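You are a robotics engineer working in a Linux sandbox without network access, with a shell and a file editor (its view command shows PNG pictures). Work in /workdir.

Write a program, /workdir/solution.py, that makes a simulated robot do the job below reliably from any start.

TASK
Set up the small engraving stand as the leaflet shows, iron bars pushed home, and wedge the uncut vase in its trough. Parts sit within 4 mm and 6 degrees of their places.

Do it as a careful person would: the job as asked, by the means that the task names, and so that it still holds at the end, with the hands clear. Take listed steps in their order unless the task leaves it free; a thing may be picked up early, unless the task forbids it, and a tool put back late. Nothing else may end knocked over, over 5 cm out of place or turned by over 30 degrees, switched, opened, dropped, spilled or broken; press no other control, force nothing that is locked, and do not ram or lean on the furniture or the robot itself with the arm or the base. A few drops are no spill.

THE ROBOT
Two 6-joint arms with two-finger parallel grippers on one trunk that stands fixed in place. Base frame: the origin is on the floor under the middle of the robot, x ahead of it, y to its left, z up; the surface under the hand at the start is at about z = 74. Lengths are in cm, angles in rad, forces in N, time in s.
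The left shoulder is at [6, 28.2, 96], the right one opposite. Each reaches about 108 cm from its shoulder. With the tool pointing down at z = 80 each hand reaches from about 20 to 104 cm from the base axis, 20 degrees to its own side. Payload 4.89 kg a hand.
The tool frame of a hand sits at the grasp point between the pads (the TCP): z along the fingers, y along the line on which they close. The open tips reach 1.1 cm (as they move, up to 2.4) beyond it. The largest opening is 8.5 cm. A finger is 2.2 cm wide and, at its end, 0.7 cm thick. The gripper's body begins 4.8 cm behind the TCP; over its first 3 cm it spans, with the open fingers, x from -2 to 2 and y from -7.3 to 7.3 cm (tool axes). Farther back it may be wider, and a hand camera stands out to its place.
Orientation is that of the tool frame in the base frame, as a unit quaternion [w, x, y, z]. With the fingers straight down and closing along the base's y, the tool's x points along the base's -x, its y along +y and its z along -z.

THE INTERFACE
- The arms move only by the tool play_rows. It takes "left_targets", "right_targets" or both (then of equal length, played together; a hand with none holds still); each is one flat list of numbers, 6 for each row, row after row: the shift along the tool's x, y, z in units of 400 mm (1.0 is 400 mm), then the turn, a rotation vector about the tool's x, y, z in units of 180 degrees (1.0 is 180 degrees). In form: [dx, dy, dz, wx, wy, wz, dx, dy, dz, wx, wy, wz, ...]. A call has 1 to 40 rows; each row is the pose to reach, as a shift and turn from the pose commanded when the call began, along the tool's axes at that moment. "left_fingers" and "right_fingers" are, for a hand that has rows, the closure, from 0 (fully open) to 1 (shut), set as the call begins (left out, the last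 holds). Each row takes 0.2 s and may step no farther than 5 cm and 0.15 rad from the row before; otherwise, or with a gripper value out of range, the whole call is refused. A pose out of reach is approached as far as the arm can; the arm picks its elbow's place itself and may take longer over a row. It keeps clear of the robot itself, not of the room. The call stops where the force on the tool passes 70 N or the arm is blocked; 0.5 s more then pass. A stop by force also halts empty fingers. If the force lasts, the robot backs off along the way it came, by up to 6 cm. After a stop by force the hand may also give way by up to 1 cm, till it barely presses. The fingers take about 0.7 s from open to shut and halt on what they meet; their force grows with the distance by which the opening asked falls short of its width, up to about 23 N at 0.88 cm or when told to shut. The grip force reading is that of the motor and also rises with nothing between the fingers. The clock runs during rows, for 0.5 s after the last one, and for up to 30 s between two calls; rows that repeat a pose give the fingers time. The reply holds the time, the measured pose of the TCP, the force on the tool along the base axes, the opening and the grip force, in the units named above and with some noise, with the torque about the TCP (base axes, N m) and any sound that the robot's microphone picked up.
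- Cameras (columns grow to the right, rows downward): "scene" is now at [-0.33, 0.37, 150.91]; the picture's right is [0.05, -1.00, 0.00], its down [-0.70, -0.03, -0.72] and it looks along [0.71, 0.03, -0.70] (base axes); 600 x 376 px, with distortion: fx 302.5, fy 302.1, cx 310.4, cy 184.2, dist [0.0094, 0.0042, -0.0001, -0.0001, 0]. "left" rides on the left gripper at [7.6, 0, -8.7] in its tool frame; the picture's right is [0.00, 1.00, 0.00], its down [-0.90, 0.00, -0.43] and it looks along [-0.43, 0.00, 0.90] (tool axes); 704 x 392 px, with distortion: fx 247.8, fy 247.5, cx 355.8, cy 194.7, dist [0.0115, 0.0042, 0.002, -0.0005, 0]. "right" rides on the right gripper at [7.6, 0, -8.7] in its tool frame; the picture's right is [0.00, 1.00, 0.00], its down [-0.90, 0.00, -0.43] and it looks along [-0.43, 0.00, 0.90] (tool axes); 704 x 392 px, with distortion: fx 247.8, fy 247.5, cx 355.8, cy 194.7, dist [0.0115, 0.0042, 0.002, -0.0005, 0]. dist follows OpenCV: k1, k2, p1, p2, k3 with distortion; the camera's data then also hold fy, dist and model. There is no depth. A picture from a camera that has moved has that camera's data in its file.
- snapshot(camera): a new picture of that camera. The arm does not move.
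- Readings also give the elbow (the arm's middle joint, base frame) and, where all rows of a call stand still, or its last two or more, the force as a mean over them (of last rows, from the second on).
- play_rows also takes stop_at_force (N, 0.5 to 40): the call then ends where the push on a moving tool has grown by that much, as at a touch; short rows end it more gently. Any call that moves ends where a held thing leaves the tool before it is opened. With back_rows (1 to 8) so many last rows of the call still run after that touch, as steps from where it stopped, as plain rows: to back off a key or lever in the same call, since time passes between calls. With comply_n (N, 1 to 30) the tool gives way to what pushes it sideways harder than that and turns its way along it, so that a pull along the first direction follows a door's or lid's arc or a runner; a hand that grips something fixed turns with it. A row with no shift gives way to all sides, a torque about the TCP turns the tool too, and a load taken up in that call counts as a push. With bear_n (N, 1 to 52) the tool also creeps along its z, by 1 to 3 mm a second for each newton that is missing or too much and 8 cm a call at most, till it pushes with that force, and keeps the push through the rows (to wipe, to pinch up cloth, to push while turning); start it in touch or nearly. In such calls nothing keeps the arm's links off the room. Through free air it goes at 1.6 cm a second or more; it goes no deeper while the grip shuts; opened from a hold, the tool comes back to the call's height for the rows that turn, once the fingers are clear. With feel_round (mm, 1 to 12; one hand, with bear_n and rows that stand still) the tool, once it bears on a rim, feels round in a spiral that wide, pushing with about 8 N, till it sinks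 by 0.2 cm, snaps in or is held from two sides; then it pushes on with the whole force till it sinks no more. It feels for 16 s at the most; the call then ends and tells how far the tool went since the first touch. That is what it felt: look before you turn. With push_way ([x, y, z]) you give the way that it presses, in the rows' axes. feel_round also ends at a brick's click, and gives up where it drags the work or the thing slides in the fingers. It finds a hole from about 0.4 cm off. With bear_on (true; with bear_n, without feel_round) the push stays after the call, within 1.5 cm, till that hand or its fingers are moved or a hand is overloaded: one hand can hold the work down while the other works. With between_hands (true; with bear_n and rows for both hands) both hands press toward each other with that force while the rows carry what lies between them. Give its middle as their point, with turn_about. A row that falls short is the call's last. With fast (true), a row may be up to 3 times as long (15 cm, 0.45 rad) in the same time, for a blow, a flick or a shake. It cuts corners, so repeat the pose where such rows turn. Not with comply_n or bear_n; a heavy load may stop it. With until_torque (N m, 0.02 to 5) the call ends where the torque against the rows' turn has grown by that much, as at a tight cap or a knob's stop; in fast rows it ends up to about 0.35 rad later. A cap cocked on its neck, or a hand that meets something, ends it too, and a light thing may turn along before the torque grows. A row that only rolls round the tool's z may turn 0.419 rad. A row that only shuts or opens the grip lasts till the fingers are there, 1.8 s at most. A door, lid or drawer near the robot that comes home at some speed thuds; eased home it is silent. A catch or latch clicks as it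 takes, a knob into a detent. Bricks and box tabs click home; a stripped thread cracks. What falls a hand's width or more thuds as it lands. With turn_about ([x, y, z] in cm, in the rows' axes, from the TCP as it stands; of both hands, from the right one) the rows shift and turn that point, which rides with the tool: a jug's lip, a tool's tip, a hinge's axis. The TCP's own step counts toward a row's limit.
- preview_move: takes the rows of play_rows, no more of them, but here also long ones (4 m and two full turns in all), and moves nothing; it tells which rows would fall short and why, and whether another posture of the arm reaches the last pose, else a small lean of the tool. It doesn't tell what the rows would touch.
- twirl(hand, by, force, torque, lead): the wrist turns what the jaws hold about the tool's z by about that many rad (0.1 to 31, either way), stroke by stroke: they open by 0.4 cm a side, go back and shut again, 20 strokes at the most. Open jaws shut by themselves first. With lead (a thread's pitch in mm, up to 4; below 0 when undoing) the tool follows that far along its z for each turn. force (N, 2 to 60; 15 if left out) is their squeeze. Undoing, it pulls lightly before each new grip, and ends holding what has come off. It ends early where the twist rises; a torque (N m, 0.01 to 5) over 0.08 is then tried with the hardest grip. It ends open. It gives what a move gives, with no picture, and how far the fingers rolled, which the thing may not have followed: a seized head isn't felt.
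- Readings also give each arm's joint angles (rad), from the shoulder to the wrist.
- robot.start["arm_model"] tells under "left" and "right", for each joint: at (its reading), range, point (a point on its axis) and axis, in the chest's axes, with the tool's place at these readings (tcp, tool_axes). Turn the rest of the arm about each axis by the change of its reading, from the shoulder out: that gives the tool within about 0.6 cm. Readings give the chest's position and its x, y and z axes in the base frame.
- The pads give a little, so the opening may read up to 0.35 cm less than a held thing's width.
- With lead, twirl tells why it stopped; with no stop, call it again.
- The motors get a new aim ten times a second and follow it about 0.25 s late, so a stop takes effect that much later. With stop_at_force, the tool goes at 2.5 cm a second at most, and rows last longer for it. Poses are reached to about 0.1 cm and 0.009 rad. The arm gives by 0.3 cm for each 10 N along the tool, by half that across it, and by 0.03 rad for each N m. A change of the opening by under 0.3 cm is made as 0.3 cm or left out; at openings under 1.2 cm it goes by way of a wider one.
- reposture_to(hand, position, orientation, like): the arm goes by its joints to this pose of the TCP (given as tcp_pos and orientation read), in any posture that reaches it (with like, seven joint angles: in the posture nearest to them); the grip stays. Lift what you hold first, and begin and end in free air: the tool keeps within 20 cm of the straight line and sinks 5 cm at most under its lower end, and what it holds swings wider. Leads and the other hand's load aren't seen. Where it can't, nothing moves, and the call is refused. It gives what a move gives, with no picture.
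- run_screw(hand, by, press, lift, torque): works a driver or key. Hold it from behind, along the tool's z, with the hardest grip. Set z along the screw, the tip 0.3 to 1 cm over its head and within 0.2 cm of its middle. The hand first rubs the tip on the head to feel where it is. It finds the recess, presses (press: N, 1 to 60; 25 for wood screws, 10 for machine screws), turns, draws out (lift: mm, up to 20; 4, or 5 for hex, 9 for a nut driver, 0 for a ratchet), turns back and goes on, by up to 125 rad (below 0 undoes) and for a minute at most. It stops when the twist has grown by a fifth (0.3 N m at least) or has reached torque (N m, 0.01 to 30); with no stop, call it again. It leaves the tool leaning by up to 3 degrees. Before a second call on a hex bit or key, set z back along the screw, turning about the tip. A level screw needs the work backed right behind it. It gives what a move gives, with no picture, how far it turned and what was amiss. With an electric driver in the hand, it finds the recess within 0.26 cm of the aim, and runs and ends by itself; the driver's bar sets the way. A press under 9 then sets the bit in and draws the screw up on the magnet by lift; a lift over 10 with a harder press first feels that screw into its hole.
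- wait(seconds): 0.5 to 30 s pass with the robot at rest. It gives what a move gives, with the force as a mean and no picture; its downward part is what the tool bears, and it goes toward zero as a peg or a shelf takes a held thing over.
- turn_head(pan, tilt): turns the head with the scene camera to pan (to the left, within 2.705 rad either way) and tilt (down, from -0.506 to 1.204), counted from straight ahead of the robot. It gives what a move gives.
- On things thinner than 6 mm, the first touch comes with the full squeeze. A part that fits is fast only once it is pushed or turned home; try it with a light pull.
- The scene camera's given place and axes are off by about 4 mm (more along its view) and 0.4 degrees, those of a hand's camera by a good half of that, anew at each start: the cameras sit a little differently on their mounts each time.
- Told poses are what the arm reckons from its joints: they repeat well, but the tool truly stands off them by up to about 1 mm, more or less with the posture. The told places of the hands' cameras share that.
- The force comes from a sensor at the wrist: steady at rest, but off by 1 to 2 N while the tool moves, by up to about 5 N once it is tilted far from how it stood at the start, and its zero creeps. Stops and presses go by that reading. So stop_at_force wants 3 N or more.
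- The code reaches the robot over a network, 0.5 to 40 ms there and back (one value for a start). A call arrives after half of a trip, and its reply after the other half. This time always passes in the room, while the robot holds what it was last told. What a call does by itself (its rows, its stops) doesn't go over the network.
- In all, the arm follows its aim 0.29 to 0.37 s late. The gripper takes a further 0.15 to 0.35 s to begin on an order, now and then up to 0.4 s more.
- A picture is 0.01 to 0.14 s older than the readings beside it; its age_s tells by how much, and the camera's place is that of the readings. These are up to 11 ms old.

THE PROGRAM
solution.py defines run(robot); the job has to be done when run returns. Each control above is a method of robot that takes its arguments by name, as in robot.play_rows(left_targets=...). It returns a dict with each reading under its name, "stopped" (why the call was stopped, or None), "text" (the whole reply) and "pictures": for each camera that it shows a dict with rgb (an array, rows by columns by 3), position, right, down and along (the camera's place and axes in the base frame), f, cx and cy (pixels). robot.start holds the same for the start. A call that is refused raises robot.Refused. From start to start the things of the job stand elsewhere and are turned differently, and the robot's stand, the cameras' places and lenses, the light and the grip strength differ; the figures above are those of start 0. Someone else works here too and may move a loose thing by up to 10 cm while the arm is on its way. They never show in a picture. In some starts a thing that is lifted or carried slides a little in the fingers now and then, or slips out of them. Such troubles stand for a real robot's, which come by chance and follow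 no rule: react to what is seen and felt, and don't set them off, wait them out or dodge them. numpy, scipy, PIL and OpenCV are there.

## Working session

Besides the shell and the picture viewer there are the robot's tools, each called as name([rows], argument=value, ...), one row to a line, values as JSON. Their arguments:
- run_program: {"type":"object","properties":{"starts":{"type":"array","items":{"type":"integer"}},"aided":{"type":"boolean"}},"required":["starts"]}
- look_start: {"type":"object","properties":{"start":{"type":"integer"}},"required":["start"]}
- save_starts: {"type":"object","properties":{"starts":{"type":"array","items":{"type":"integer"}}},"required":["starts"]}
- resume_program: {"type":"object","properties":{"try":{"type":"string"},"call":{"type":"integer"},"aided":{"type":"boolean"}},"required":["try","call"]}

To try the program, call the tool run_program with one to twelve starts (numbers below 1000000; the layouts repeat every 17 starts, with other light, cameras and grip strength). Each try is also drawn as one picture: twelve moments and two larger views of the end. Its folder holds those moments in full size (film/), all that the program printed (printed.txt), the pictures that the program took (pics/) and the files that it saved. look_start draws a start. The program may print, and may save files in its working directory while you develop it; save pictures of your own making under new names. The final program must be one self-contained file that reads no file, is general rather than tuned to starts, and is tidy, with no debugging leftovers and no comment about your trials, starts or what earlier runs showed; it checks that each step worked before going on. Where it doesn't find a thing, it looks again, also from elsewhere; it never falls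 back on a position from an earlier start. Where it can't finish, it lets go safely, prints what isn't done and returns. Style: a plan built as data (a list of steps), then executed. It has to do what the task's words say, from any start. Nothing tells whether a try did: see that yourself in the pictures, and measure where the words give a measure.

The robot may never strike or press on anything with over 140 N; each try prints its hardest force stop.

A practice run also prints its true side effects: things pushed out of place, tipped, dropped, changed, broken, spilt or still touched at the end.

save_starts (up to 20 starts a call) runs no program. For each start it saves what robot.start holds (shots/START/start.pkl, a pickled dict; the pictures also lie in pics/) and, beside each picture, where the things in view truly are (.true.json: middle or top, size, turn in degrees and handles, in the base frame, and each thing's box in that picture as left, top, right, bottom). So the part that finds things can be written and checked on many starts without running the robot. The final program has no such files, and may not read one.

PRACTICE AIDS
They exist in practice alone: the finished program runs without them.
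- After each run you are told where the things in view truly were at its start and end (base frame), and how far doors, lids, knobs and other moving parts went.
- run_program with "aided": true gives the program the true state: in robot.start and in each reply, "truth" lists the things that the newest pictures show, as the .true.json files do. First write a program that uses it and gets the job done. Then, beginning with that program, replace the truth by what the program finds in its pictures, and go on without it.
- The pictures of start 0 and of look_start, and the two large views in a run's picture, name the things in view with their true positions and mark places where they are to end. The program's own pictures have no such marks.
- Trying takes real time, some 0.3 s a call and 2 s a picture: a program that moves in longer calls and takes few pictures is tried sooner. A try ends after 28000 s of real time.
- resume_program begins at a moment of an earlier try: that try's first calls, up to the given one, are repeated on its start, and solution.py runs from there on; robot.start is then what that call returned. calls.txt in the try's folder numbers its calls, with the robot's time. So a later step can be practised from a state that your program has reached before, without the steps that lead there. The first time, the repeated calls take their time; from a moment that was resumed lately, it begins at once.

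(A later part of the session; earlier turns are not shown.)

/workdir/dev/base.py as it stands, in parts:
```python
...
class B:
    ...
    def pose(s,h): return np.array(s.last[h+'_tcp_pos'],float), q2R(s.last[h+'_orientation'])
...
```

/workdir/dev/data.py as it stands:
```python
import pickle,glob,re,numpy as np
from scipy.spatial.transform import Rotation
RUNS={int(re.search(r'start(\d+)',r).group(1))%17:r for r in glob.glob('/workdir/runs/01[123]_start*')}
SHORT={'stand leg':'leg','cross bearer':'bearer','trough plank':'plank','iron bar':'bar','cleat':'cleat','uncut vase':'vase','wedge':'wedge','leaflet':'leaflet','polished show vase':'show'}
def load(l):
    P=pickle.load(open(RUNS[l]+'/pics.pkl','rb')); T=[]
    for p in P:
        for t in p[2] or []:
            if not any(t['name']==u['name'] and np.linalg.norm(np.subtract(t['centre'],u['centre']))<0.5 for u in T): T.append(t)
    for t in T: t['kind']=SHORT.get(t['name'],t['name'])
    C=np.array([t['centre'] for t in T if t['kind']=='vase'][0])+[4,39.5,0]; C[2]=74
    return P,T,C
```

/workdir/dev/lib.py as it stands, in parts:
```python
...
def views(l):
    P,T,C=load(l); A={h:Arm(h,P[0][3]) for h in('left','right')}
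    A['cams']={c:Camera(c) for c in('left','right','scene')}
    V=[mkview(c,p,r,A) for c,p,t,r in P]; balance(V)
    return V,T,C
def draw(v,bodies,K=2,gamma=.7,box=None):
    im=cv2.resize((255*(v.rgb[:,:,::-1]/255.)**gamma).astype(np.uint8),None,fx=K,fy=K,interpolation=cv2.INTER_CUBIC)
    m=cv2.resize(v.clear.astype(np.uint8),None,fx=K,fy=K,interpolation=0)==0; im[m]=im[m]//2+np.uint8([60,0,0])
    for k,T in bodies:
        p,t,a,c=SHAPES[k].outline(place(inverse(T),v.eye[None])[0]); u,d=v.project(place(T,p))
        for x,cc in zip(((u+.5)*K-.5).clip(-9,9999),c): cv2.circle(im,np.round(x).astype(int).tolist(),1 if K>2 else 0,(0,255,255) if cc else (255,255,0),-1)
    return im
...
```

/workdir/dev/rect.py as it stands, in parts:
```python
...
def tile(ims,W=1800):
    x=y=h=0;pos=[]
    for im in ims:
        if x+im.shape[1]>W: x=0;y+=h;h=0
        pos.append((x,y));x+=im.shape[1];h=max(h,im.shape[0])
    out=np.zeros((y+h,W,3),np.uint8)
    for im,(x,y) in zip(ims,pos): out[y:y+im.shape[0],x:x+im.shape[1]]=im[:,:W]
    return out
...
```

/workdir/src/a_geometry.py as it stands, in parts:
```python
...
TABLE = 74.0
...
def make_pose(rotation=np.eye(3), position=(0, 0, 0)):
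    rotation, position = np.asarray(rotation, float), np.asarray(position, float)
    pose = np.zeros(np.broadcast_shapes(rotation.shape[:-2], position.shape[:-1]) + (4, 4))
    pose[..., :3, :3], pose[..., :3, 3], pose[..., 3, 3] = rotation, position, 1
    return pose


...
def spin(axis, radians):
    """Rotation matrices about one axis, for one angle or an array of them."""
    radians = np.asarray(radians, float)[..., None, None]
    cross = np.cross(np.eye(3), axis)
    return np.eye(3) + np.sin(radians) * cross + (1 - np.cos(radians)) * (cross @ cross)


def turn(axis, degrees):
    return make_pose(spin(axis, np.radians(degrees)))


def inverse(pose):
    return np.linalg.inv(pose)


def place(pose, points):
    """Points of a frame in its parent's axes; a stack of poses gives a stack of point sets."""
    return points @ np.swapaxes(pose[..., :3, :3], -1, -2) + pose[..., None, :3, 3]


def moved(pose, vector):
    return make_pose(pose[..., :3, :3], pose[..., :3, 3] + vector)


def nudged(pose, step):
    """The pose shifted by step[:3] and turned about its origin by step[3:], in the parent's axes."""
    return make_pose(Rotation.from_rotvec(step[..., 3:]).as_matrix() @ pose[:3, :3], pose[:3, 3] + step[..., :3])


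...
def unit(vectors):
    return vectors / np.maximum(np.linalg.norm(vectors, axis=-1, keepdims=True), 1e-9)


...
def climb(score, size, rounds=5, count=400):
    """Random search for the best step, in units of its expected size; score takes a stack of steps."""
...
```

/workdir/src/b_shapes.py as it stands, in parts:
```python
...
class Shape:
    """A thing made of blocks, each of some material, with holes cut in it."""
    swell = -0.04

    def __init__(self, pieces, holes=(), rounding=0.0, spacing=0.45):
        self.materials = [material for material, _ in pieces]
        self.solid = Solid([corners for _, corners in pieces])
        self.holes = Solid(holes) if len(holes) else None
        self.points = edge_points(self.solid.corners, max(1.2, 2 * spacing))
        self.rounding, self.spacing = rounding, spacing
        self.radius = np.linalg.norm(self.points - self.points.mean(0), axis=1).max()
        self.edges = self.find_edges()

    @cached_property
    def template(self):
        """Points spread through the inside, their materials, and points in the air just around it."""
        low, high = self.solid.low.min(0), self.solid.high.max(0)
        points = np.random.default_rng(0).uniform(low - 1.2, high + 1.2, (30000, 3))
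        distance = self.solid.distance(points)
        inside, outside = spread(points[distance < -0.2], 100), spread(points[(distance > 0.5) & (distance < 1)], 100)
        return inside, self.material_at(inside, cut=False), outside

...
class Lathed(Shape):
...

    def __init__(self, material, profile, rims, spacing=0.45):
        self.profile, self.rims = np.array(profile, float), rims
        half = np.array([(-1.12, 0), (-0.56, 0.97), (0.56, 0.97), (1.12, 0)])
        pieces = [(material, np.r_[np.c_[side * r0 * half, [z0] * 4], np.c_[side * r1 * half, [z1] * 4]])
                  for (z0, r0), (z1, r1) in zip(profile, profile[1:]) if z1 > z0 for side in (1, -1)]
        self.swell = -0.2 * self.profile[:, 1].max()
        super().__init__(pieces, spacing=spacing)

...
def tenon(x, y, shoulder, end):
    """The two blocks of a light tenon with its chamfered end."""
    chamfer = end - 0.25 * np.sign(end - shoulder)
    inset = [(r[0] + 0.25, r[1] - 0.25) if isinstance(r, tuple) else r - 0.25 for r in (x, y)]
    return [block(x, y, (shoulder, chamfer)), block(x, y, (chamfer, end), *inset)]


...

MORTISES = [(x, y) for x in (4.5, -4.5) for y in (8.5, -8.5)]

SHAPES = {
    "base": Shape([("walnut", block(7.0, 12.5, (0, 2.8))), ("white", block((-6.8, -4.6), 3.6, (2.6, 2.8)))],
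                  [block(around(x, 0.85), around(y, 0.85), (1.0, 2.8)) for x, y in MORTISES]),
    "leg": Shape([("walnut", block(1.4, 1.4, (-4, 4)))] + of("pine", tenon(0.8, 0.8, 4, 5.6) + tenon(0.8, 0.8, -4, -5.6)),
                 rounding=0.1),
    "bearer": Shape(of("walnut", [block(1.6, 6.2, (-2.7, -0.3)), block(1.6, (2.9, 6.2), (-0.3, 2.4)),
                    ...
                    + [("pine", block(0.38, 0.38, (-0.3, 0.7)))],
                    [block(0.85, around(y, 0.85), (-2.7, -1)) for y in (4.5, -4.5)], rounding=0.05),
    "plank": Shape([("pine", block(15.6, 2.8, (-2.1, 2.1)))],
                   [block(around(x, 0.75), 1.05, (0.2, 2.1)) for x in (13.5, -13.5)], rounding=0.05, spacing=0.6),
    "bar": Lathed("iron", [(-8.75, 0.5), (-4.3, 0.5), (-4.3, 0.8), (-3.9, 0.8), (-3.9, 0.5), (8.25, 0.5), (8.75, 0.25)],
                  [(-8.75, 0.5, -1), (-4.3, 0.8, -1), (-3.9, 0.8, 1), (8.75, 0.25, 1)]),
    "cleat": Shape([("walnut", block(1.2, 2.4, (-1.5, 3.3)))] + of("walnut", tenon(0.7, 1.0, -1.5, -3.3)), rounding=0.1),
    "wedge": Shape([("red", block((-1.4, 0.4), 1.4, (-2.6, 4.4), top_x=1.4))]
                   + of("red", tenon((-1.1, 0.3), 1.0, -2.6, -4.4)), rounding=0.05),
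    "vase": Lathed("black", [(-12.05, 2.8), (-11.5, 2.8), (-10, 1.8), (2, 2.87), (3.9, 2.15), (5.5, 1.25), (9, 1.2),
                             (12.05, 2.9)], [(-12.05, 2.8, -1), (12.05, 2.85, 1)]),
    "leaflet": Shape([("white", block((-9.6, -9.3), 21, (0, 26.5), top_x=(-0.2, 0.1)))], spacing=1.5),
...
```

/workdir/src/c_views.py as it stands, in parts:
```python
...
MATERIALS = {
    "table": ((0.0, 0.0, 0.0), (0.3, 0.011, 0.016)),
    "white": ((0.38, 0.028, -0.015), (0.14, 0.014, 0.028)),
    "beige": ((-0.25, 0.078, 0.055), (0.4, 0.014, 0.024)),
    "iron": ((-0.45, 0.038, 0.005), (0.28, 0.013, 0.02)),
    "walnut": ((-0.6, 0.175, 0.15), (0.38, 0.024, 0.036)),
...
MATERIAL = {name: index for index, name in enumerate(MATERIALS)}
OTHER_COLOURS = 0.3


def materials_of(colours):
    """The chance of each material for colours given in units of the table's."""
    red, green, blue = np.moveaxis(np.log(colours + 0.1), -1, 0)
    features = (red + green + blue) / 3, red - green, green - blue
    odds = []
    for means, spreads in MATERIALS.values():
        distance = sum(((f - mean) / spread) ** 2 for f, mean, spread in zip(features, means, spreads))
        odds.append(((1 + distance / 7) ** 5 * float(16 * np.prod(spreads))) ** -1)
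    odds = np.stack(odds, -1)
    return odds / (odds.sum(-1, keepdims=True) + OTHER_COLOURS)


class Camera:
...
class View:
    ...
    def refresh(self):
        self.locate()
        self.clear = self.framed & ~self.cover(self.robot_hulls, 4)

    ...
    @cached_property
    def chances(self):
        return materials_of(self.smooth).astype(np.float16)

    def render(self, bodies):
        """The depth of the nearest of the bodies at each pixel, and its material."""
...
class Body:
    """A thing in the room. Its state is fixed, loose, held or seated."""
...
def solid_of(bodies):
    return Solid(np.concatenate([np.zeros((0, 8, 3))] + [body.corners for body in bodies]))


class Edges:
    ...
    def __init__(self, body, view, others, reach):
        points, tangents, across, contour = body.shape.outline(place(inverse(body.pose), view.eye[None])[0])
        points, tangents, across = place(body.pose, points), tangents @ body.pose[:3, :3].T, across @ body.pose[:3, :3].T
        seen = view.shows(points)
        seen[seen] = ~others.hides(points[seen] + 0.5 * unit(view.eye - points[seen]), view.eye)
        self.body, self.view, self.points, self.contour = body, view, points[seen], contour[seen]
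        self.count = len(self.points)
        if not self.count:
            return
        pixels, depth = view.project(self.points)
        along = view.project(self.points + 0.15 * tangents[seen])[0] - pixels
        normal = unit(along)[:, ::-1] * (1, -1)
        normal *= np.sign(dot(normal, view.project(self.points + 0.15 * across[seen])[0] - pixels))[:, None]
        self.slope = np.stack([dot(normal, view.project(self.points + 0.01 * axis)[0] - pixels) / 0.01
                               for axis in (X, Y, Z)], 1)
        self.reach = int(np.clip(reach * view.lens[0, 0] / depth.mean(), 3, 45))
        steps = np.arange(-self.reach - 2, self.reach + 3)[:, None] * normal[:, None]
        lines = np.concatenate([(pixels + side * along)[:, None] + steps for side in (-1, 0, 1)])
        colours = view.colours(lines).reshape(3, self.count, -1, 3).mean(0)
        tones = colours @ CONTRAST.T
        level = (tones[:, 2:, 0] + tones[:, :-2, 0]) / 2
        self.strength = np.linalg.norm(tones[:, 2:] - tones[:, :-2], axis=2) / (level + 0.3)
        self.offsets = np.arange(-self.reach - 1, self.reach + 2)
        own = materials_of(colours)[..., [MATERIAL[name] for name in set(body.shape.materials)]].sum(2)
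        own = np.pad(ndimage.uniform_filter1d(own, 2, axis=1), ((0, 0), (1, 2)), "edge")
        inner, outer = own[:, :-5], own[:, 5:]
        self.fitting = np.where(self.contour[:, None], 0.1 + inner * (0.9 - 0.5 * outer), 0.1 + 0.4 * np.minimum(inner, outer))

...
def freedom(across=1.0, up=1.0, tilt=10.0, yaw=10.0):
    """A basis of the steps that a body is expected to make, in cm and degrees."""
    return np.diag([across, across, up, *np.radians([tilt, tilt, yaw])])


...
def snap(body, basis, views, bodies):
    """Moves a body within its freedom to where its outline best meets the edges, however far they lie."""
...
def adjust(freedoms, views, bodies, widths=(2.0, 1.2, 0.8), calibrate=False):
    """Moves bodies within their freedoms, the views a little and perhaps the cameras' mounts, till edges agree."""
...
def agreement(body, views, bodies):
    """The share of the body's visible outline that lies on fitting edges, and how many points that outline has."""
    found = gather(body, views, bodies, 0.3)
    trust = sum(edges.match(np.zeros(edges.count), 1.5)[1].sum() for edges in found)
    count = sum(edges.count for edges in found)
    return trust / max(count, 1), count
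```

View /workdir/pics/a.png

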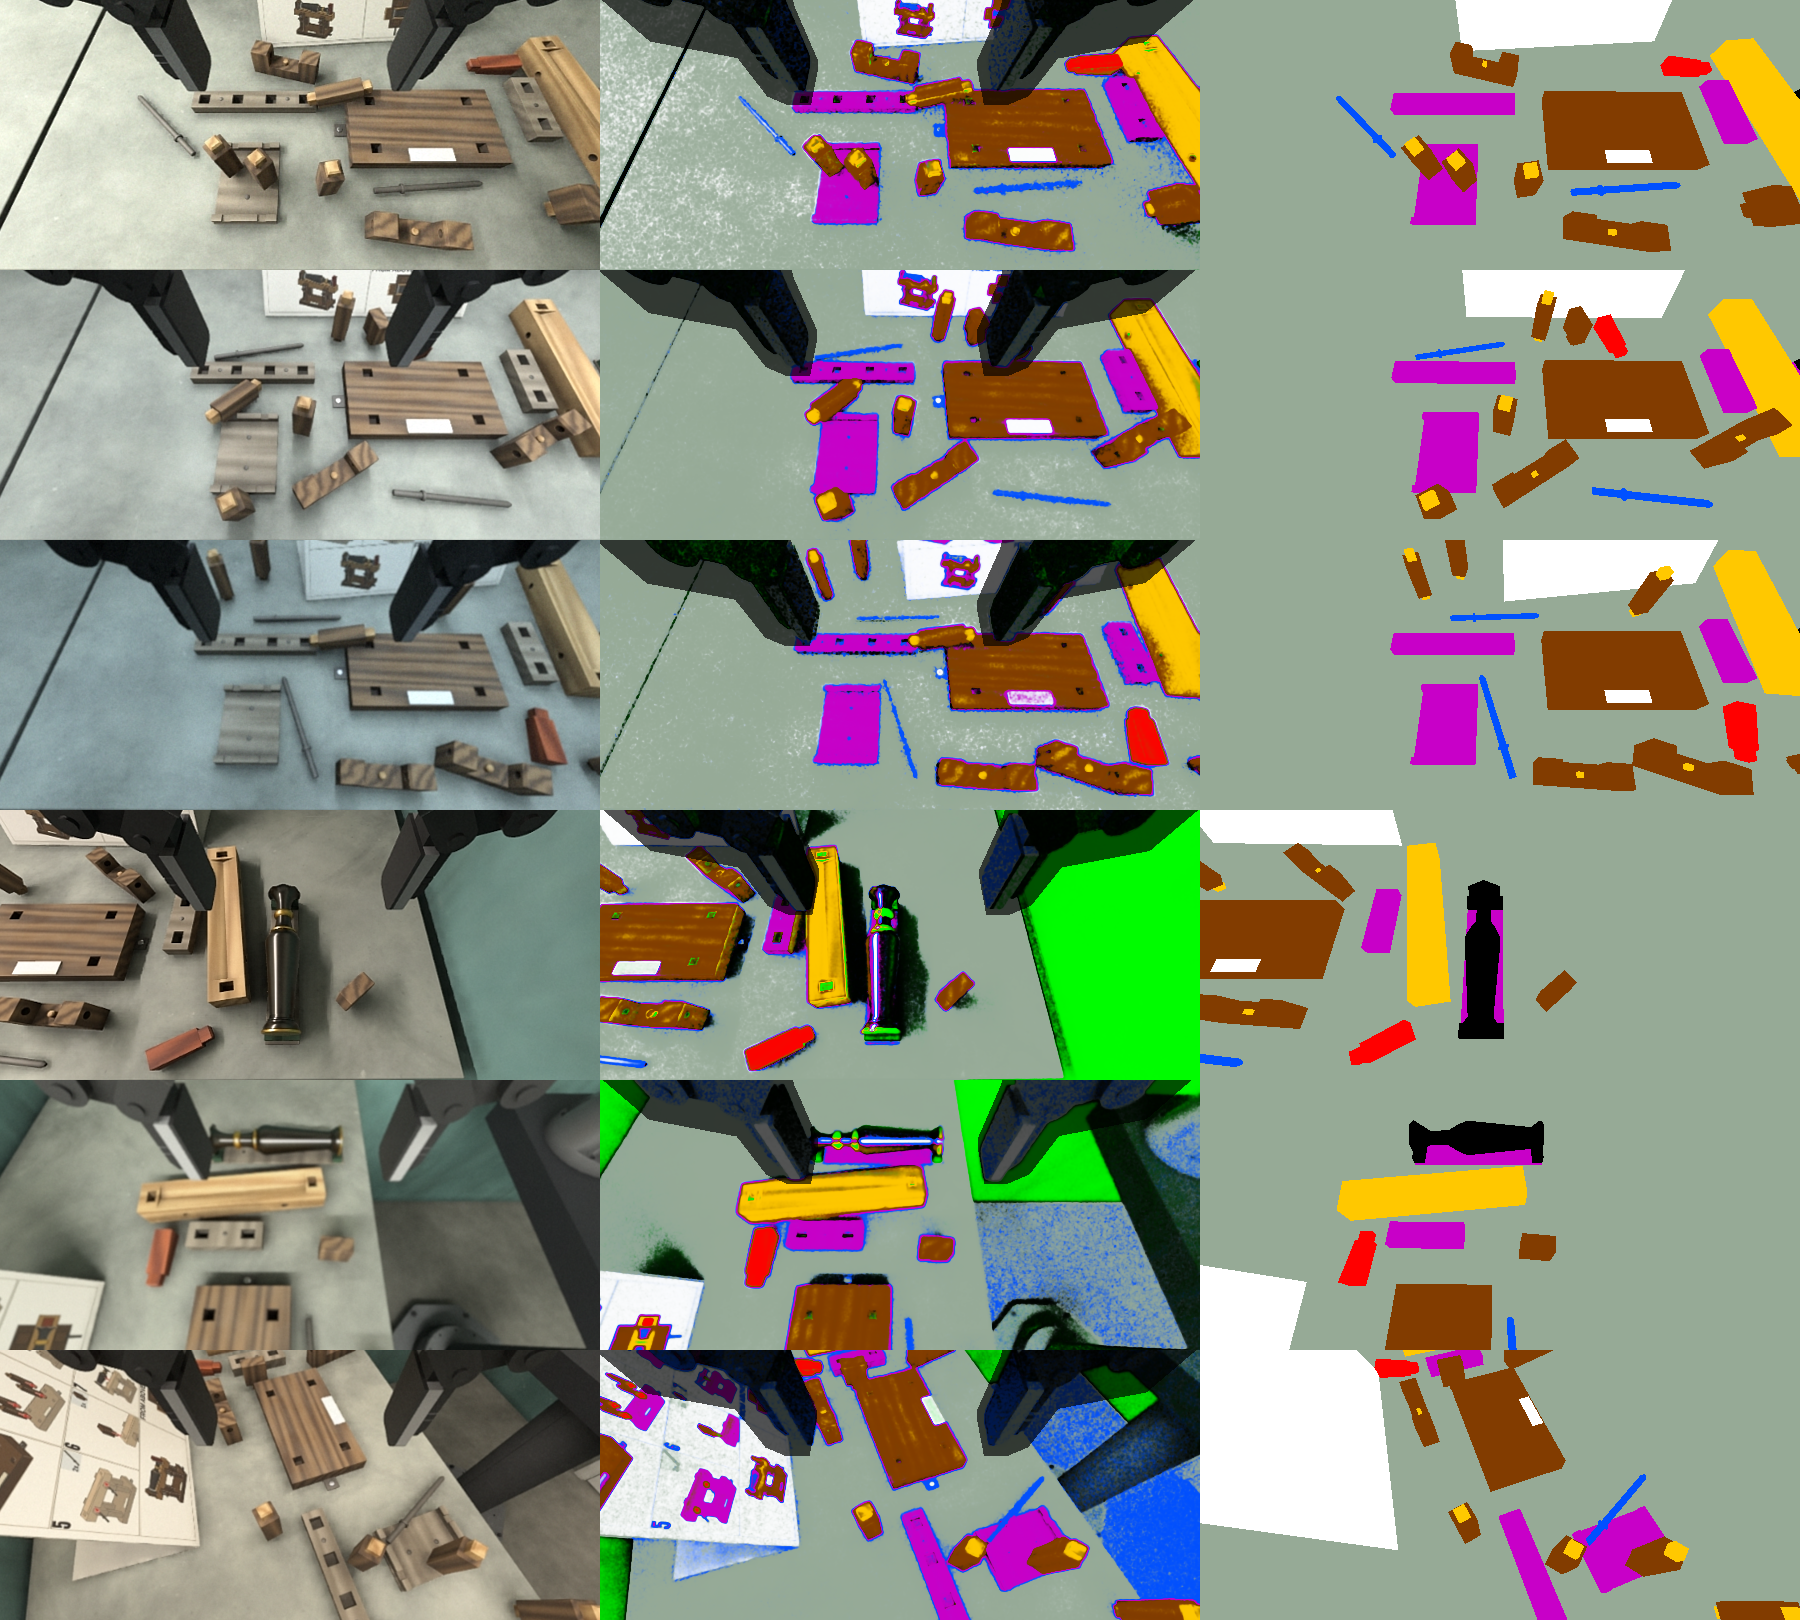

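```bash
cd /workdir && python3 - <<'E'
s=open('src/c_views.py').read()
s=s.replace('''    "white": ((0.38''','''    "shade": ((-0.8, -0.003, 0.012), (0.4, 0.018, 0.028)),
    "white": ((0.38''').replace("(0.14, 0.014, 0.028)","(0.13, 0.013, 0.028)")
s=s.replace('''OTHER_COLOURS = 0.3
''','''OTHER_COLOURS = 0.3
# What else a material may look like, by gloss, grain, print or shadow.
MAY_LOOK_LIKE = {
    "table": {"shade": 1, "white": 0.7, "black": 0.4, "iron": 0.15},
    "white": {"beige": 0.6, "walnut": 0.5, "pine": 0.5, "iron": 0.4, "black": 0.4, "red": 0.4, "table": 0.1},
    "beige": {"black": 0.5, "iron": 0.3, "walnut": 0.1},
    "iron": {"white": 0.5, "black": 0.4, "beige": 0.1, "shade": 0.1},
    "walnut": {"pine": 0.55, "black": 0.5, "other": 0.4},
    "pine": {"walnut": 0.55, "other": 0.4},
    "red": {"walnut": 0.1, "black": 0.1},
    "black": {"iron": 0.7, "other": 0.7, "white": 0.5, "beige": 0.4, "walnut": 0.4, "pine": 0.3, "shade": 0.3},
}
LIKENESS = np.array([[1 if look == name else MAY_LOOK_LIKE.get(name, {}).get(look, 0) for look in [*MATERIALS, "other"]]
                     for name in MATERIALS], np.float32)
''')
s=s.replace('''    """The chance of each material for colours given in units of the table's."""''','''    """The chance of each material, and last of anything else, for colours given in units of the table's."""''')
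s=s.replace('''    odds = np.stack(odds, -1)
    return odds / (odds.sum(-1, keepdims=True) + OTHER_COLOURS)''','''    odds = np.stack(odds + [np.full_like(red, OTHER_COLOURS)], -1)
    return odds / odds.sum(-1, keepdims=True)''')
s=s.replace('''    def chances(self):
        return materials_of(self.smooth).astype(np.float16)
''','''    def evidence(self):
        """How well each pixel suits each material, from 0 to 255."""
        return (materials_of(self.smooth) @ (255 * LIKENESS.T)).astype(np.uint8)

    def suits(self, material, where=np.s_[:]):
        """How well pixels suit the materials that a rendering gives them."""
        return np.take_along_axis(self.evidence[where], material[where][..., None], -1)[..., 0] / np.float32(255)
''')
s=s.replace("own = materials_of(colours)[..., [MATERIAL[name] for name in set(body.shape.materials)]].sum(2)","own = materials_of(colours) @ LIKENESS[[MATERIAL[name] for name in body.shape.materials]].max(0)")
open('src/c_views.py','w').write(s)

s=open('src/b_shapes.py').read()
s=s.replace('''    """A thing made of blocks, each of some material, with holes cut in it."""
    swell = -0.04

    def __init__(self, pieces, holes=(), rounding=0.0, spacing=0.45):
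''','''    """A thing made of blocks, each of some material, with holes cut in it.

    It can rest with any of the directions in rests downward, and looks the same after any of the turns in twins.
    """
    swell = -0.04

    def __init__(self, pieces, holes=(), rests=(-Z,), twins=(np.eye(4),), rounding=0.0, spacing=0.45):
        self.rests, self.twins = unit(np.array(rests, float)), np.array(twins)
''')
s=s.replace("def __init__(self, material, profile, rims, spacing=0.45):","def __init__(self, material, profile, rims, rests):").replace("super().__init__(pieces, spacing=spacing)","super().__init__(pieces, rests=rests)")
s=s.replace("points[distance < -0.2]","points[distance < max(-0.2, 0.5 * distance.min())]")
s=s.replace("MORTISES = [","HALF_TURNS = [np.eye(4), turn(Z, 180)]\nMORTISES = [")
s=s.replace("tenon(0.8, 0.8, -4, -5.6)),\n                 rounding=0.1)","tenon(0.8, 0.8, -4, -5.6)),\n                 rests=(-Z, -X), twins=[turn(Z, a) @ turn(X, b) for a in (0, 90, 180, 270) for b in (0, 180)], rounding=0.15)")
s=s.replace("for y in (4.5, -4.5)], rounding=0.05)","for y in (4.5, -4.5)],\n                    rests=(-Z, Z, X, Y), twins=HALF_TURNS, rounding=0.05)")
s=s.replace("for x in (13.5, -13.5)], rounding=0.05, spacing=0.6)","for x in (13.5, -13.5)],\n                   rests=(-Z, Z, Y), twins=HALF_TURNS, spacing=0.6)")
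s=s.replace("(8.75, 0.25, 1)]),","(8.75, 0.25, 1)], rests=[(0, -1, 0.025)]),")
s=s.replace("tenon(0.7, 1.0, -1.5, -3.3)), rounding=0.1)","tenon(0.7, 1.0, -1.5, -3.3)),\n                   rests=(-Z, Z, X, Y), twins=HALF_TURNS, rounding=0.15)")
s=s.replace("1.0, -2.6, -4.4)), rounding=0.05)","1.0, -2.6, -4.4)),\n                   rests=(-X, (7, 0, -1), Y, -Y, Z, -Z), rounding=0.05)")
s=s.replace("(12.05, 2.85, 1)]),","(12.05, 2.85, 1)], rests=(-Y, -Z, Z)),")
open('src/b_shapes.py','w').write(s)
E
cat > src/e_finding.py <<'E'


# ---------------------------------------------------------------- finding things

OCCLUDING = [MATERIAL[name] for name in ("walnut", "pine", "red")]


def upright(direction):
    """The smallest turn that points a direction straight down."""
    axis = np.cross(direction, -Z)
    return make_pose(spin(unit(axis) if axis @ axis > 1e-9 else X, np.arccos(np.clip(-direction[2], -1, 1))))


def gap_between(shape, a, b):
    """The largest distance between matching points of a shape in two poses, whichever twin suits best."""
    if isinstance(shape, Lathed):
        ends = shape.profile[[0, -1], :1] * Z
        return np.linalg.norm(place(a, ends) - place(b, ends), axis=-1).max(-1)
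    corners = shape.solid.corners.reshape(-1, 3)
    return np.min([np.linalg.norm(place(a, corners) - place(b @ twin, corners), axis=-1).max(-1)
                   for twin in shape.twins], 0)


class Votes:
    """For each cell of a region, how well all views agree that it holds a given material that is not yet explained."""

    def __init__(self, materials, views, backdrops, low, high, cell):
        self.low, self.cell = np.array(low, float), cell
        self.size = np.ceil(np.subtract(high, low) / cell).astype(int) + 1
        self.materials = sorted(set(materials))
        sums = np.zeros((*self.size[::-1], len(self.materials)), np.float32)
        counts = np.zeros(self.size[::-1], np.float32)
        for view, (depth, material) in zip(views, backdrops):
            explained = np.where(depth < 999, view.suits(material), 0)[..., None]
            own = view.evidence[..., [MATERIAL[name] for name in self.materials]] / np.float32(255)
            in_front = view.evidence[..., OCCLUDING].max(2, keepdims=True) / np.float32(255)
            votes = np.log(0.04 + np.maximum(own * (1 - 0.3 * explained), 0.4 * in_front * (1 - explained)))
            image = np.dstack([votes, np.where(view.clear, np.minimum(depth, 200), 0)]).astype(np.float32)
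            to_pixels = view.lens @ inverse(view.pose)[:3]
            for level in range(self.size[2]):
                plane = np.c_[to_pixels[:, :2] * cell, to_pixels @ np.r_[self.low + level * cell * Z, 1]]
                flat = cv2.warpPerspective(image, plane, tuple(self.size[:2].tolist()),
                                           flags=cv2.WARP_INVERSE_MAP | cv2.INTER_NEAREST)
                distance = plane[2, 0] * np.arange(self.size[0]) + plane[2, 1] * np.arange(self.size[1])[:, None] + plane[2, 2]
                seen = (distance > 3) & (distance < flat[..., -1] + 0.3)
                sums[level] += flat[..., :-1] * seen[..., None]
                counts[level] += seen
        self.cells = np.moveaxis(np.exp((sums - 0.6) / (counts[..., None] + 0.3)), -1, 0).copy()
        self.cells[:, 0] = self.cells[:, :, [0, -1]] = self.cells[..., [0, -1]] = 0
        self.any = self.cells.max(0)

    def rate(self, shape, poses):
        """How well the shape fills the voted cells, and leaves those around it, in each of some poses."""
        def read(cells, points):
            where = (place(poses, points) - self.low) / self.cell
            return ndimage.map_coordinates(cells, np.moveaxis(where, -1, 0)[::-1], order=1)
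        inside, materials, outside = shape.template
        filled = [read(cells, inside[materials == name]).mean(-1) * np.mean(materials == name) ** 0.5
                  for name, cells in zip(self.materials, self.cells) if name in materials]
        weight = sum(np.mean(materials == name) ** 0.5 for name in self.materials)
        sunk = np.maximum(TABLE - 0.1 - place(poses, shape.solid.corners.reshape(-1, 3))[..., 2].min(-1), 0)
        return sum(filled) / weight - 0.5 * read(self.any, outside).mean(-1) - 0.3 * sunk

    def poses(self, shape, turns, count=40):
        """The best places for the shape in each of some orientations, with their ratings."""
        inside, materials, outside = shape.template
        anchor = inside[np.linalg.norm(inside - inside.mean(0), axis=1).argmin()]
        strides = np.array([1, self.size[0], self.size[0] * self.size[1]])
        starts = np.flatnonzero(self.any > 0.35)
        starts = starts[::1 + len(starts) // 20000]
        layers = np.array([self.materials.index(name) for name in materials]) * self.any.size
        found = []
        for rotation in turns:
            steps = np.round(place(rotation, np.r_[inside, outside] - anchor) / self.cell).astype(int) @ strides
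            cells = starts[np.argsort(-self.any.take(starts + steps[:10, None], mode="clip").sum(0))[:400]]
            filled = cells + steps[:len(inside), None]
            filled = self.cells.take(filled + layers[:, None], mode="clip") * (filled > 0) * (filled < self.any.size)
            rating = filled.mean(0) - 0.5 * self.any.take(cells + steps[len(inside):, None], mode="clip").mean(0)
            best = cells[np.argsort(-rating)[:count]]
            where = np.c_[np.unravel_index(best, self.any.shape)[::-1]] * self.cell + self.low
            found.append(moved(rotation, where - rotation[:3, :3] @ anchor))
        poses = np.concatenate(found)
        return poses, np.concatenate([self.rate(shape, poses[i:i + 2000]) for i in range(0, len(poses), 2000)])


def resting_turns(shape, yaws=None):
    step = min(12.0, 40 / shape.radius)
    yaws = np.arange(0, 360, step) if yaws is None else np.arange(*yaws, step)
    turns = []
    for rest in shape.rests:
        for rotation in turn(Z, yaws) @ upright(rest):
            if not turns or gap_between(shape, np.array(turns), rotation).min() > 0.25:
                turns.append(rotation)
    return np.array(turns)


def lowest(body):
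    return body.corners[..., 2].min()


def settle(body):
    """Lays a body exactly on the table if it all but rests there, and tells whether it does."""
    downs = place(body.pose @ body.shape.twins, body.shape.rests).reshape(-1, 3) - body.position
    down = downs[downs[:, 2].argmin()]
    if isinstance(body.shape, Lathed) or down[2] > -np.cos(np.radians(4)) or lowest(body) > TABLE + 0.25:
        return False
    body.pose = make_pose(upright(down)[:3, :3] @ body.pose[:3, :3], body.position)
    body.pose = moved(body.pose, (TABLE - lowest(body)) * Z)
    return True


def refine(body, views, bodies, loose=1.0):
    """Fits a roughly placed body to the views."""
    tilt = loose * min(6.0, 25 / body.shape.radius)
    snap(body, freedom(0.3 * loose, 0.3 * loose, tilt, tilt), views, bodies)
    adjust({body: freedom(0.5, 0.5, 5, 5)}, views, bodies, (1.5, 1.0))
    if settle(body):
        adjust({body: freedom(0.5, 0, 0, 5)}, views, bodies, (1.0,))


def coverage(body, views, backdrops):
    """How well the body's pixels suit it, the area in cm2 by which it explains more than the backdrop, and its area."""
    support = gain = area = 0.0
    for view, (known_depth, known_material) in zip(views, backdrops):
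        depth, material = view.render([body])
        front = (depth < known_depth) & view.clear
        new, old = view.suits(material, front), view.suits(known_material, front)
        patch = (depth[front] / view.lens[0, 0]) ** 2
        support, area = support + new @ patch, area + patch.sum()
        gain += np.log((new + 0.1) / (old + 0.1)) @ patch / np.log(11)
    return support / max(area, 1e-6), gain, area


def search(kind, count, views, known, low, high, cell=0.4, turns=None):
    """Finds up to count more bodies of a kind between two corners of space."""
    shape, found = SHAPES[kind], []
    backdrops = [view.render(known) for view in views]
    votes = Votes(shape.materials, views, backdrops, low, high, cell)
    poses, ratings = votes.poses(shape, resting_turns(shape) if turns is None else turns)
    poses = poses[np.argsort(-ratings)]
    for _ in range(count + 3):
        taken = solid_of(known + found)
        poses = poses[(taken.distance(place(poses, shape.template[0][:30]), 0.1) < -0.2).mean(1) < 0.15] if len(poses) else poses
        if len(found) == count or not len(poses):
            break
        near = np.linalg.norm(poses[:, :3, 3] - poses[0, :3, 3], axis=1) < 0.5 * shape.radius
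        rivals, poses, trials = poses[near], poses[~near], []
        while len(rivals) and len(trials) < 6:
            body = Body(kind, rivals[0])
            rivals = rivals[gap_between(shape, rivals, body.pose) > 1.0 + 0.15 * shape.radius]
            basis = freedom(cell, cell, 50 / shape.radius, 30 / shape.radius)
            step, rating = climb(lambda steps: votes.rate(shape, nudged(body.pose, steps @ basis))
                                 - 0.004 * (steps ** 2).sum(1), 6, 4, 100)
            body.pose = nudged(body.pose, basis @ step)
            if all(gap_between(shape, body.pose, other.pose) > 0.7 for *_, other in trials):
                refine(body, views, known + found)
                support, gain, area = coverage(body, views, backdrops)
                edges, _ = agreement(body, views, known + found)
                trials.append((gain, area, support, edges, rating, body))
            else:
                trials.append(trials[-1])
        area = max(1e-6, max(t[1] for t in trials))
        gain, _, support, edges, rating, body = max(trials, key=lambda t: t[0] / area + t[3])
        LOG(kind, [np.round([t[0] / area, *t[2:5]], 2).tolist() for t in dict.fromkeys(trials)], body.position)
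        if support > 0.6 and edges > 0.2:
            found.append(body)
            backdrops = [view.render(known + found) for view in views]
    return found
E
cat > dev/t_find.py <<'E'
exec(open('/workdir/dev/lib.py').read())
import pickle
VERB='-v' in sys.argv
def LOG(*a):
    if VERB: print('    ',*a)
for l in [int(a) for a in sys.argv[1:] if a[0]!='-'] or range(17):
    V,T,C=views(l); t0=time.time(); S=V[3]; V=V[4:]
    base,=search('base',1,[S],[],(40,-40,TABLE),(100,30,TABLE+4),0.6,resting_turns(SHAPES['base'],(-30,30))) or [None]
    print(l,'base',base and base.position-C, 't %.1f'%(time.time()-t0))
    base.state='fixed'; settle(base); snap(base,freedom(.7,0,0,2),V,[]); 
    adjust({base:freedom(1,0.02,0.02,2)},V,[base],(4,3,2,1.2),True)
    for v in V: v.refresh()
    B=[base]+[Body(k,base.pose,'fixed') for k in('leg rack','small rack','tray','cradle')]
    c=base.position
    B+=search('leaflet',1,V,B,c+(5,-45,-1),c+(50,45,29),1.0,resting_turns(SHAPES['leaflet'],(-30,30)))
    for k,n in(('plank',1),('vase',1),('wedge',1),('bearer',2),('leg',4),('cleat',1),('bar',2)):
        B+=search(k,n,V,B,c+(-23,-60,-.4),c+(34,60,13))
    t1=time.time()-t0
    adjust({b:freedom(.5,0.02,0.05,5) if b is base or settle(b) else freedom(.5,.5,5,5) for b in B if b.kind in('base','leg','bearer','cleat','plank','wedge')},V,B,(1.2,.8),True)
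    out=[];worst=0
    for t in T:
        if t['kind']=='show': continue
        cand=[b for b in B if b.kind==t['kind']]
        if not cand: out.append('MISS '+t['kind']); continue
        cen=lambda b:b.position+([0,0,13.3] if b.kind=='leaflet' else 0)
        b=min(cand,key=lambda b:np.linalg.norm(cen(b)-t['centre'])); d=cen(b)-t['centre']
        if np.abs(d).max()>0.16: out.append('%s %s'%(t['kind'],d))
    w=[b for b in B if b.kind=='wedge']
    print('   t %.0f base'%t1,base.position-C,'wedge down',w and -w[0].pose[2,:3],out)
    pickle.dump([(b.kind,b.pose) for b in B],open(f'/tmp/found{l}.pkl','wb'))
    if VERB: cv2.imwrite('/workdir/pics/a.png',tile([draw(V[i],[(b.kind,b.pose) for b in B],2)[::-1,::-1][100:600,250:1150] for i in (2,3,5,8,10,12)]))
E
python3 dev/t_find.py 1 -v
```

```text
Traceback (most recent call last):
  File "/workdir/dev/t_find.py", line 8, in <module>
    base,=search('base',1,[S],[],(40,-40,TABLE),(100,30,TABLE+4),0.6,resting_turns(SHAPES['base'],(-30,30))) or [None]
                                                                     ~~~~~~~~~~~~~^^^^^^^^^^^^^^^^^^^^^^^^^
  File "/workdir/src/e_finding.py", line 91, in resting_turns
    for rotation in turn(Z, yaws) @ upright(rest):
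                                    ~~~~~~~^^^^^^
TypeError: upright() missing 1 required positional argument: 'C'
```

```bash
cd /workdir; sed -i 's/upright(/truthbodies(/g' dev/lib.py dev/dims.py; python3 dev/t_find.py 1 -v
```

```text
     base [[0.84, 0.87, 0.55, 0.49], [0.83, 0.87, 0.54, 0.47], [0.84, 0.87, 0.55, 0.46], [0.83, 0.87, 0.54, 0.46], [0.72, 0.81, 0.35, 0.45], [0.73, 0.81, 0.19, 0.45]] [61.95 -9.21 74.  ]
1 base [0.45 0.79 0.  ] t 0.3
     leaflet [[0.25, 0.82, 0.67, 0.39], [0.2, 0.78, 0.12, 0.37], [0.22, 0.79, 0.11, 0.38], [0.13, 0.72, 0.43, 0.34], [0.23, 0.8, 0.15, 0.35], [0.19, 0.77, 0.08, 0.35]] [ 94.54 -11.96  72.96]
     plank [[0.95, 0.94, 0.6, 0.78], [0.95, 0.94, 0.57, 0.78], [0.83, 0.92, 0.35, 0.74], [0.83, 0.92, 0.34, 0.71], [0.83, 0.89, 0.45, 0.7], [0.88, 0.9, 0.44, 0.7]] [ 61.63 -41.71  76.1 ]
     vase [[0.22, 0.7, 0.35, 0.45], [0.22, 0.69, 0.2, 0.42], [0.22, 0.7, 0.35, 0.41], [0.12, 0.62, 0.11, 0.41], [0.16, 0.65, 0.16, 0.4], [0.13, 0.64, 0.15, 0.41]] [ 57.38 -49.64  77.78]
     wedge [[0.85, 0.9, 0.44, 0.84], [0.9, 0.88, 0.46, 0.84], [0.91, 0.89, 0.53, 0.84], [0.85, 0.9, 0.41, 0.83], [0.81, 0.82, 0.3, 0.8], [0.74, 0.81, 0.29, 0.78]] [ 51.88 -32.42  75.4 ]
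     bearer [[0.73, 0.86, 0.5, 0.77], [0.6, 0.8, 0.39, 0.65], [0.59, 0.78, 0.31, 0.63], [0.44, 0.66, 0.18, 0.58], [0.73, 0.86, 0.5, 0.67]] [ 46.74 -24.19  76.7 ]
     bearer [[0.8, 0.83, 0.55, 0.78], [0.65, 0.76, 0.39, 0.65], [0.8, 0.83, 0.55, 0.66], [0.8, 0.83, 0.55, 0.7], [0.8, 0.83, 0.55, 0.67], [0.65, 0.76, 0.39, 0.56]] [75.32 -7.18 76.7 ]
     leg [[0.77, 0.8, 0.52, 0.72], [0.76, 0.8, 0.5, 0.71], [0.77, 0.8, 0.51, 0.63], [0.77, 0.8, 0.53, 0.67]] [ 73.18 -24.62  79.6 ]
     leg [[0.75, 0.8, 0.54, 0.72], [0.75, 0.8, 0.54, 0.69], [0.75, 0.79, 0.53, 0.63]] [78.49 24.28 79.6 ]
     leg [[0.69, 0.82, 0.32, 0.7], [0.75, 0.8, 0.53, 0.68]] [49.34 28.22 79.6 ]
     leg [[0.7, 0.79, 0.55, 0.7], [0.56, 0.7, 0.24, 0.64]] [59.78 26.97 79.6 ]
     cleat [[0.63, 0.83, 0.53, 0.75], [0.59, 0.81, 0.41, 0.72], [0.53, 0.76, 0.46, 0.69], [0.58, 0.79, 0.41, 0.68], [0.59, 0.81, 0.41, 0.68]] [ 50.43 -15.63  77.3 ]
     bar [[0.25, 0.77, 0.33, 0.68], [0.25, 0.77, 0.37, 0.68], [0.15, 0.7, 0.26, 0.63], [0.18, 0.71, 0.23, 0.62], [0.04, 0.62, 0.23, 0.57], [0.01, 0.6, 0.23, 0.57]] [49.93 11.41 74.9 ]
     bar [[0.16, 0.73, 0.4, 0.61], [0.15, 0.72, 0.35, 0.59], [0.06, 0.66, 0.27, 0.54], [0.03, 0.65, 0.24, 0.52], [-0.03, 0.6, 0.24, 0.51], [0.03, 0.65, 0.25, 0.51]] [52.81 21.56 76.03]
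   t 19 base [ 0.   -0.07 -0.03] wedge down [-1.  0. -0.] ['plank [ 0.02 -0.19  0.02]', 'leaflet [-0.16 -0.06 -1.04]']
```

```bash
cd /workdir; export OMP_NUM_THREADS=1 OPENBLAS_NUM_THREADS=1; (python3 dev/t_find.py 0 2 3 4 5 6 7 8 > /tmp/o1 2>&1 &  python3 dev/t_find.py 9 10 11 12 13 14 15 16 > /tmp/o2 2>&1; wait); cat /tmp/o1 /tmp/o2
```

```text
0 base [-0.24 -0.07  0.  ] t 0.3
   t 21 base [-0.01  0.03 -0.02] wedge down [-1. -0. -0.] ['bar [-0.16  0.08 -0.01]', 'bar [-2.96 10.18 -1.31]', 'vase [-0.03 -0.05 -0.19]', 'leaflet [-0.09  0.12 -0.75]']
2 base [1.04 0.75 0.  ] t 0.2
   t 19 base [-0.01  0.02 -0.02] wedge down [-1. -0.  0.] ['leaflet [0.04 0.01 0.65]']
3 base [ 0.66 -1.16  0.  ] t 0.2
   t 19 base [-0.12  0.06 -0.03] wedge down [-1. -0.  0.] ['leg [-0.19  0.16  0.  ]', 'bar [ 7.35 19.87 -0.6 ]', 'vase [-0.2   0.   -0.09]', 'leaflet [-0.26  0.05 -0.96]']
4 base [-0.1  -0.39  0.9 ] t 0.2
   t 18 base [-0.06  0.04  0.87] wedge down [-1.   -0.01 -0.01] ['leg [-0.04  0.05  0.9 ]', 'leg [0.01 0.17 0.85]', 'leg [-0.11  0.05  0.92]', 'leg [-0.09  0.1   0.89]', 'bearer [0.03 0.07 0.87]', 'bearer [-0.08  0.01  0.9 ]', 'plank [-0.08  0.04  0.97]', 'bar [-0.01  0.07  0.81]', 'bar [-0.13  0.06  0.74]', 'cleat [ 0.01 -0.05  0.74]', 'vase [ 0.38 -1.29 -0.47]', 'wedge [-0.13 -0.    0.95]', 'leaflet [-0.08  0.05  0.6 ]']
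5 base [-0.16 -0.22  0.  ] t 0.2
   t 19 base [ 0.05  0.06 -0.02] wedge down [-1.    0.07 -0.  ] ['leg [0.05 0.18 0.01]']
6 base [ 1.17 -0.18  0.  ] t 0.2
   t 20 base [ 0.08 -0.02 -0.03] wedge down [-1.  0.  0.] ['leg [0.04 0.19 0.  ]', 'bar [21.34  0.26 -0.11]', 'vase [ 0.45 -0.25 -0.28]', 'leaflet [ 0.16 -0.06  0.28]']
7 base [-0.   -0.23  0.  ] t 0.2
   t 18 base [ 0.06  0.04 -0.03] wedge down [-1. -0.  0.] ['leaflet [ 0.08 -0.    0.36]']
8 base [0.68 0.34 0.  ] t 0.2
   t 18 base [ 0.01 -0.02 -0.02] wedge down [-1.  0.  0.] ['leaflet [-0.03  1.31  0.62]']
9 base [1.08 0.71 0.  ] t 0.3
   t 20 base [-0.05 -0.02 -0.03] wedge down [-1.  0.  0.] ['bar [-0.07  0.11 -0.17]', 'leaflet [0.01 0.03 0.28]']
10 base [-0.38  0.05  0.  ] t 0.2
   t 18 base [ 0.04  0.04 -0.03] wedge down [-1. -0.  0.] ['leaflet [-0.01  0.01 -0.35]']
11 base [-0.5  -0.61  0.  ] t 0.2
   t 18 base [-0.   -0.02 -0.02] wedge down [-1.    0.08  0.01] ['vase [ 0.4  -0.77 -0.76]']
12 base [ 0.51 -0.22  0.  ] t 0.2
   t 18 base [-0.07  0.03 -0.03] wedge down [-1.  0.  0.] ['vase [-0.15  0.05 -0.2 ]', 'leaflet [-0.16  0.   -0.74]']
13 base [0.12 0.66 0.  ] t 0.2
   t 19 base [ 0.    0.01 -0.02] wedge down [-0. -1. -0.] ['leaflet [-0.07  0.01 -0.49]']
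14 base [ 0.06 -0.16  0.  ] t 0.2
   t 19 base [ 0.07  0.11 -0.02] wedge down [-1. -0.  0.] ['MISS leaflet']
15 base [ 1.88 -0.29  0.47] t 0.2
   t 17 base [-0.05  0.02  0.45] wedge down [-1.   -0.03  0.  ] ['leg [-0.09  0.05  0.5 ]', 'leg [-0.   -0.    0.49]', 'leg [-0.12  0.12  0.52]', 'leg [-0.05  0.21  0.51]', 'bearer [-0.02  0.02  0.49]', 'bearer [-0.1   0.04  0.5 ]', 'plank [-0.04 -0.01  0.53]', 'bar [-0.2   0.06  0.72]', 'bar [-0.18  0.07  0.62]', 'cleat [0.02 0.03 0.4 ]', 'vase [-0.1  -0.05  0.25]', 'wedge [-0.06  0.01  0.54]', 'leaflet [-0.07  0.01  0.3 ]']
16 base [-0.01 -0.2   0.  ] t 0.2
   t 18 base [ 0.    0.08 -0.03] wedge down [-1.   -0.08  0.  ] ['leg [-0.01  0.24  0.  ]', 'bar [-0.03  0.17 -0.09]', 'vase [-0.08  0.08 -0.17]']
```

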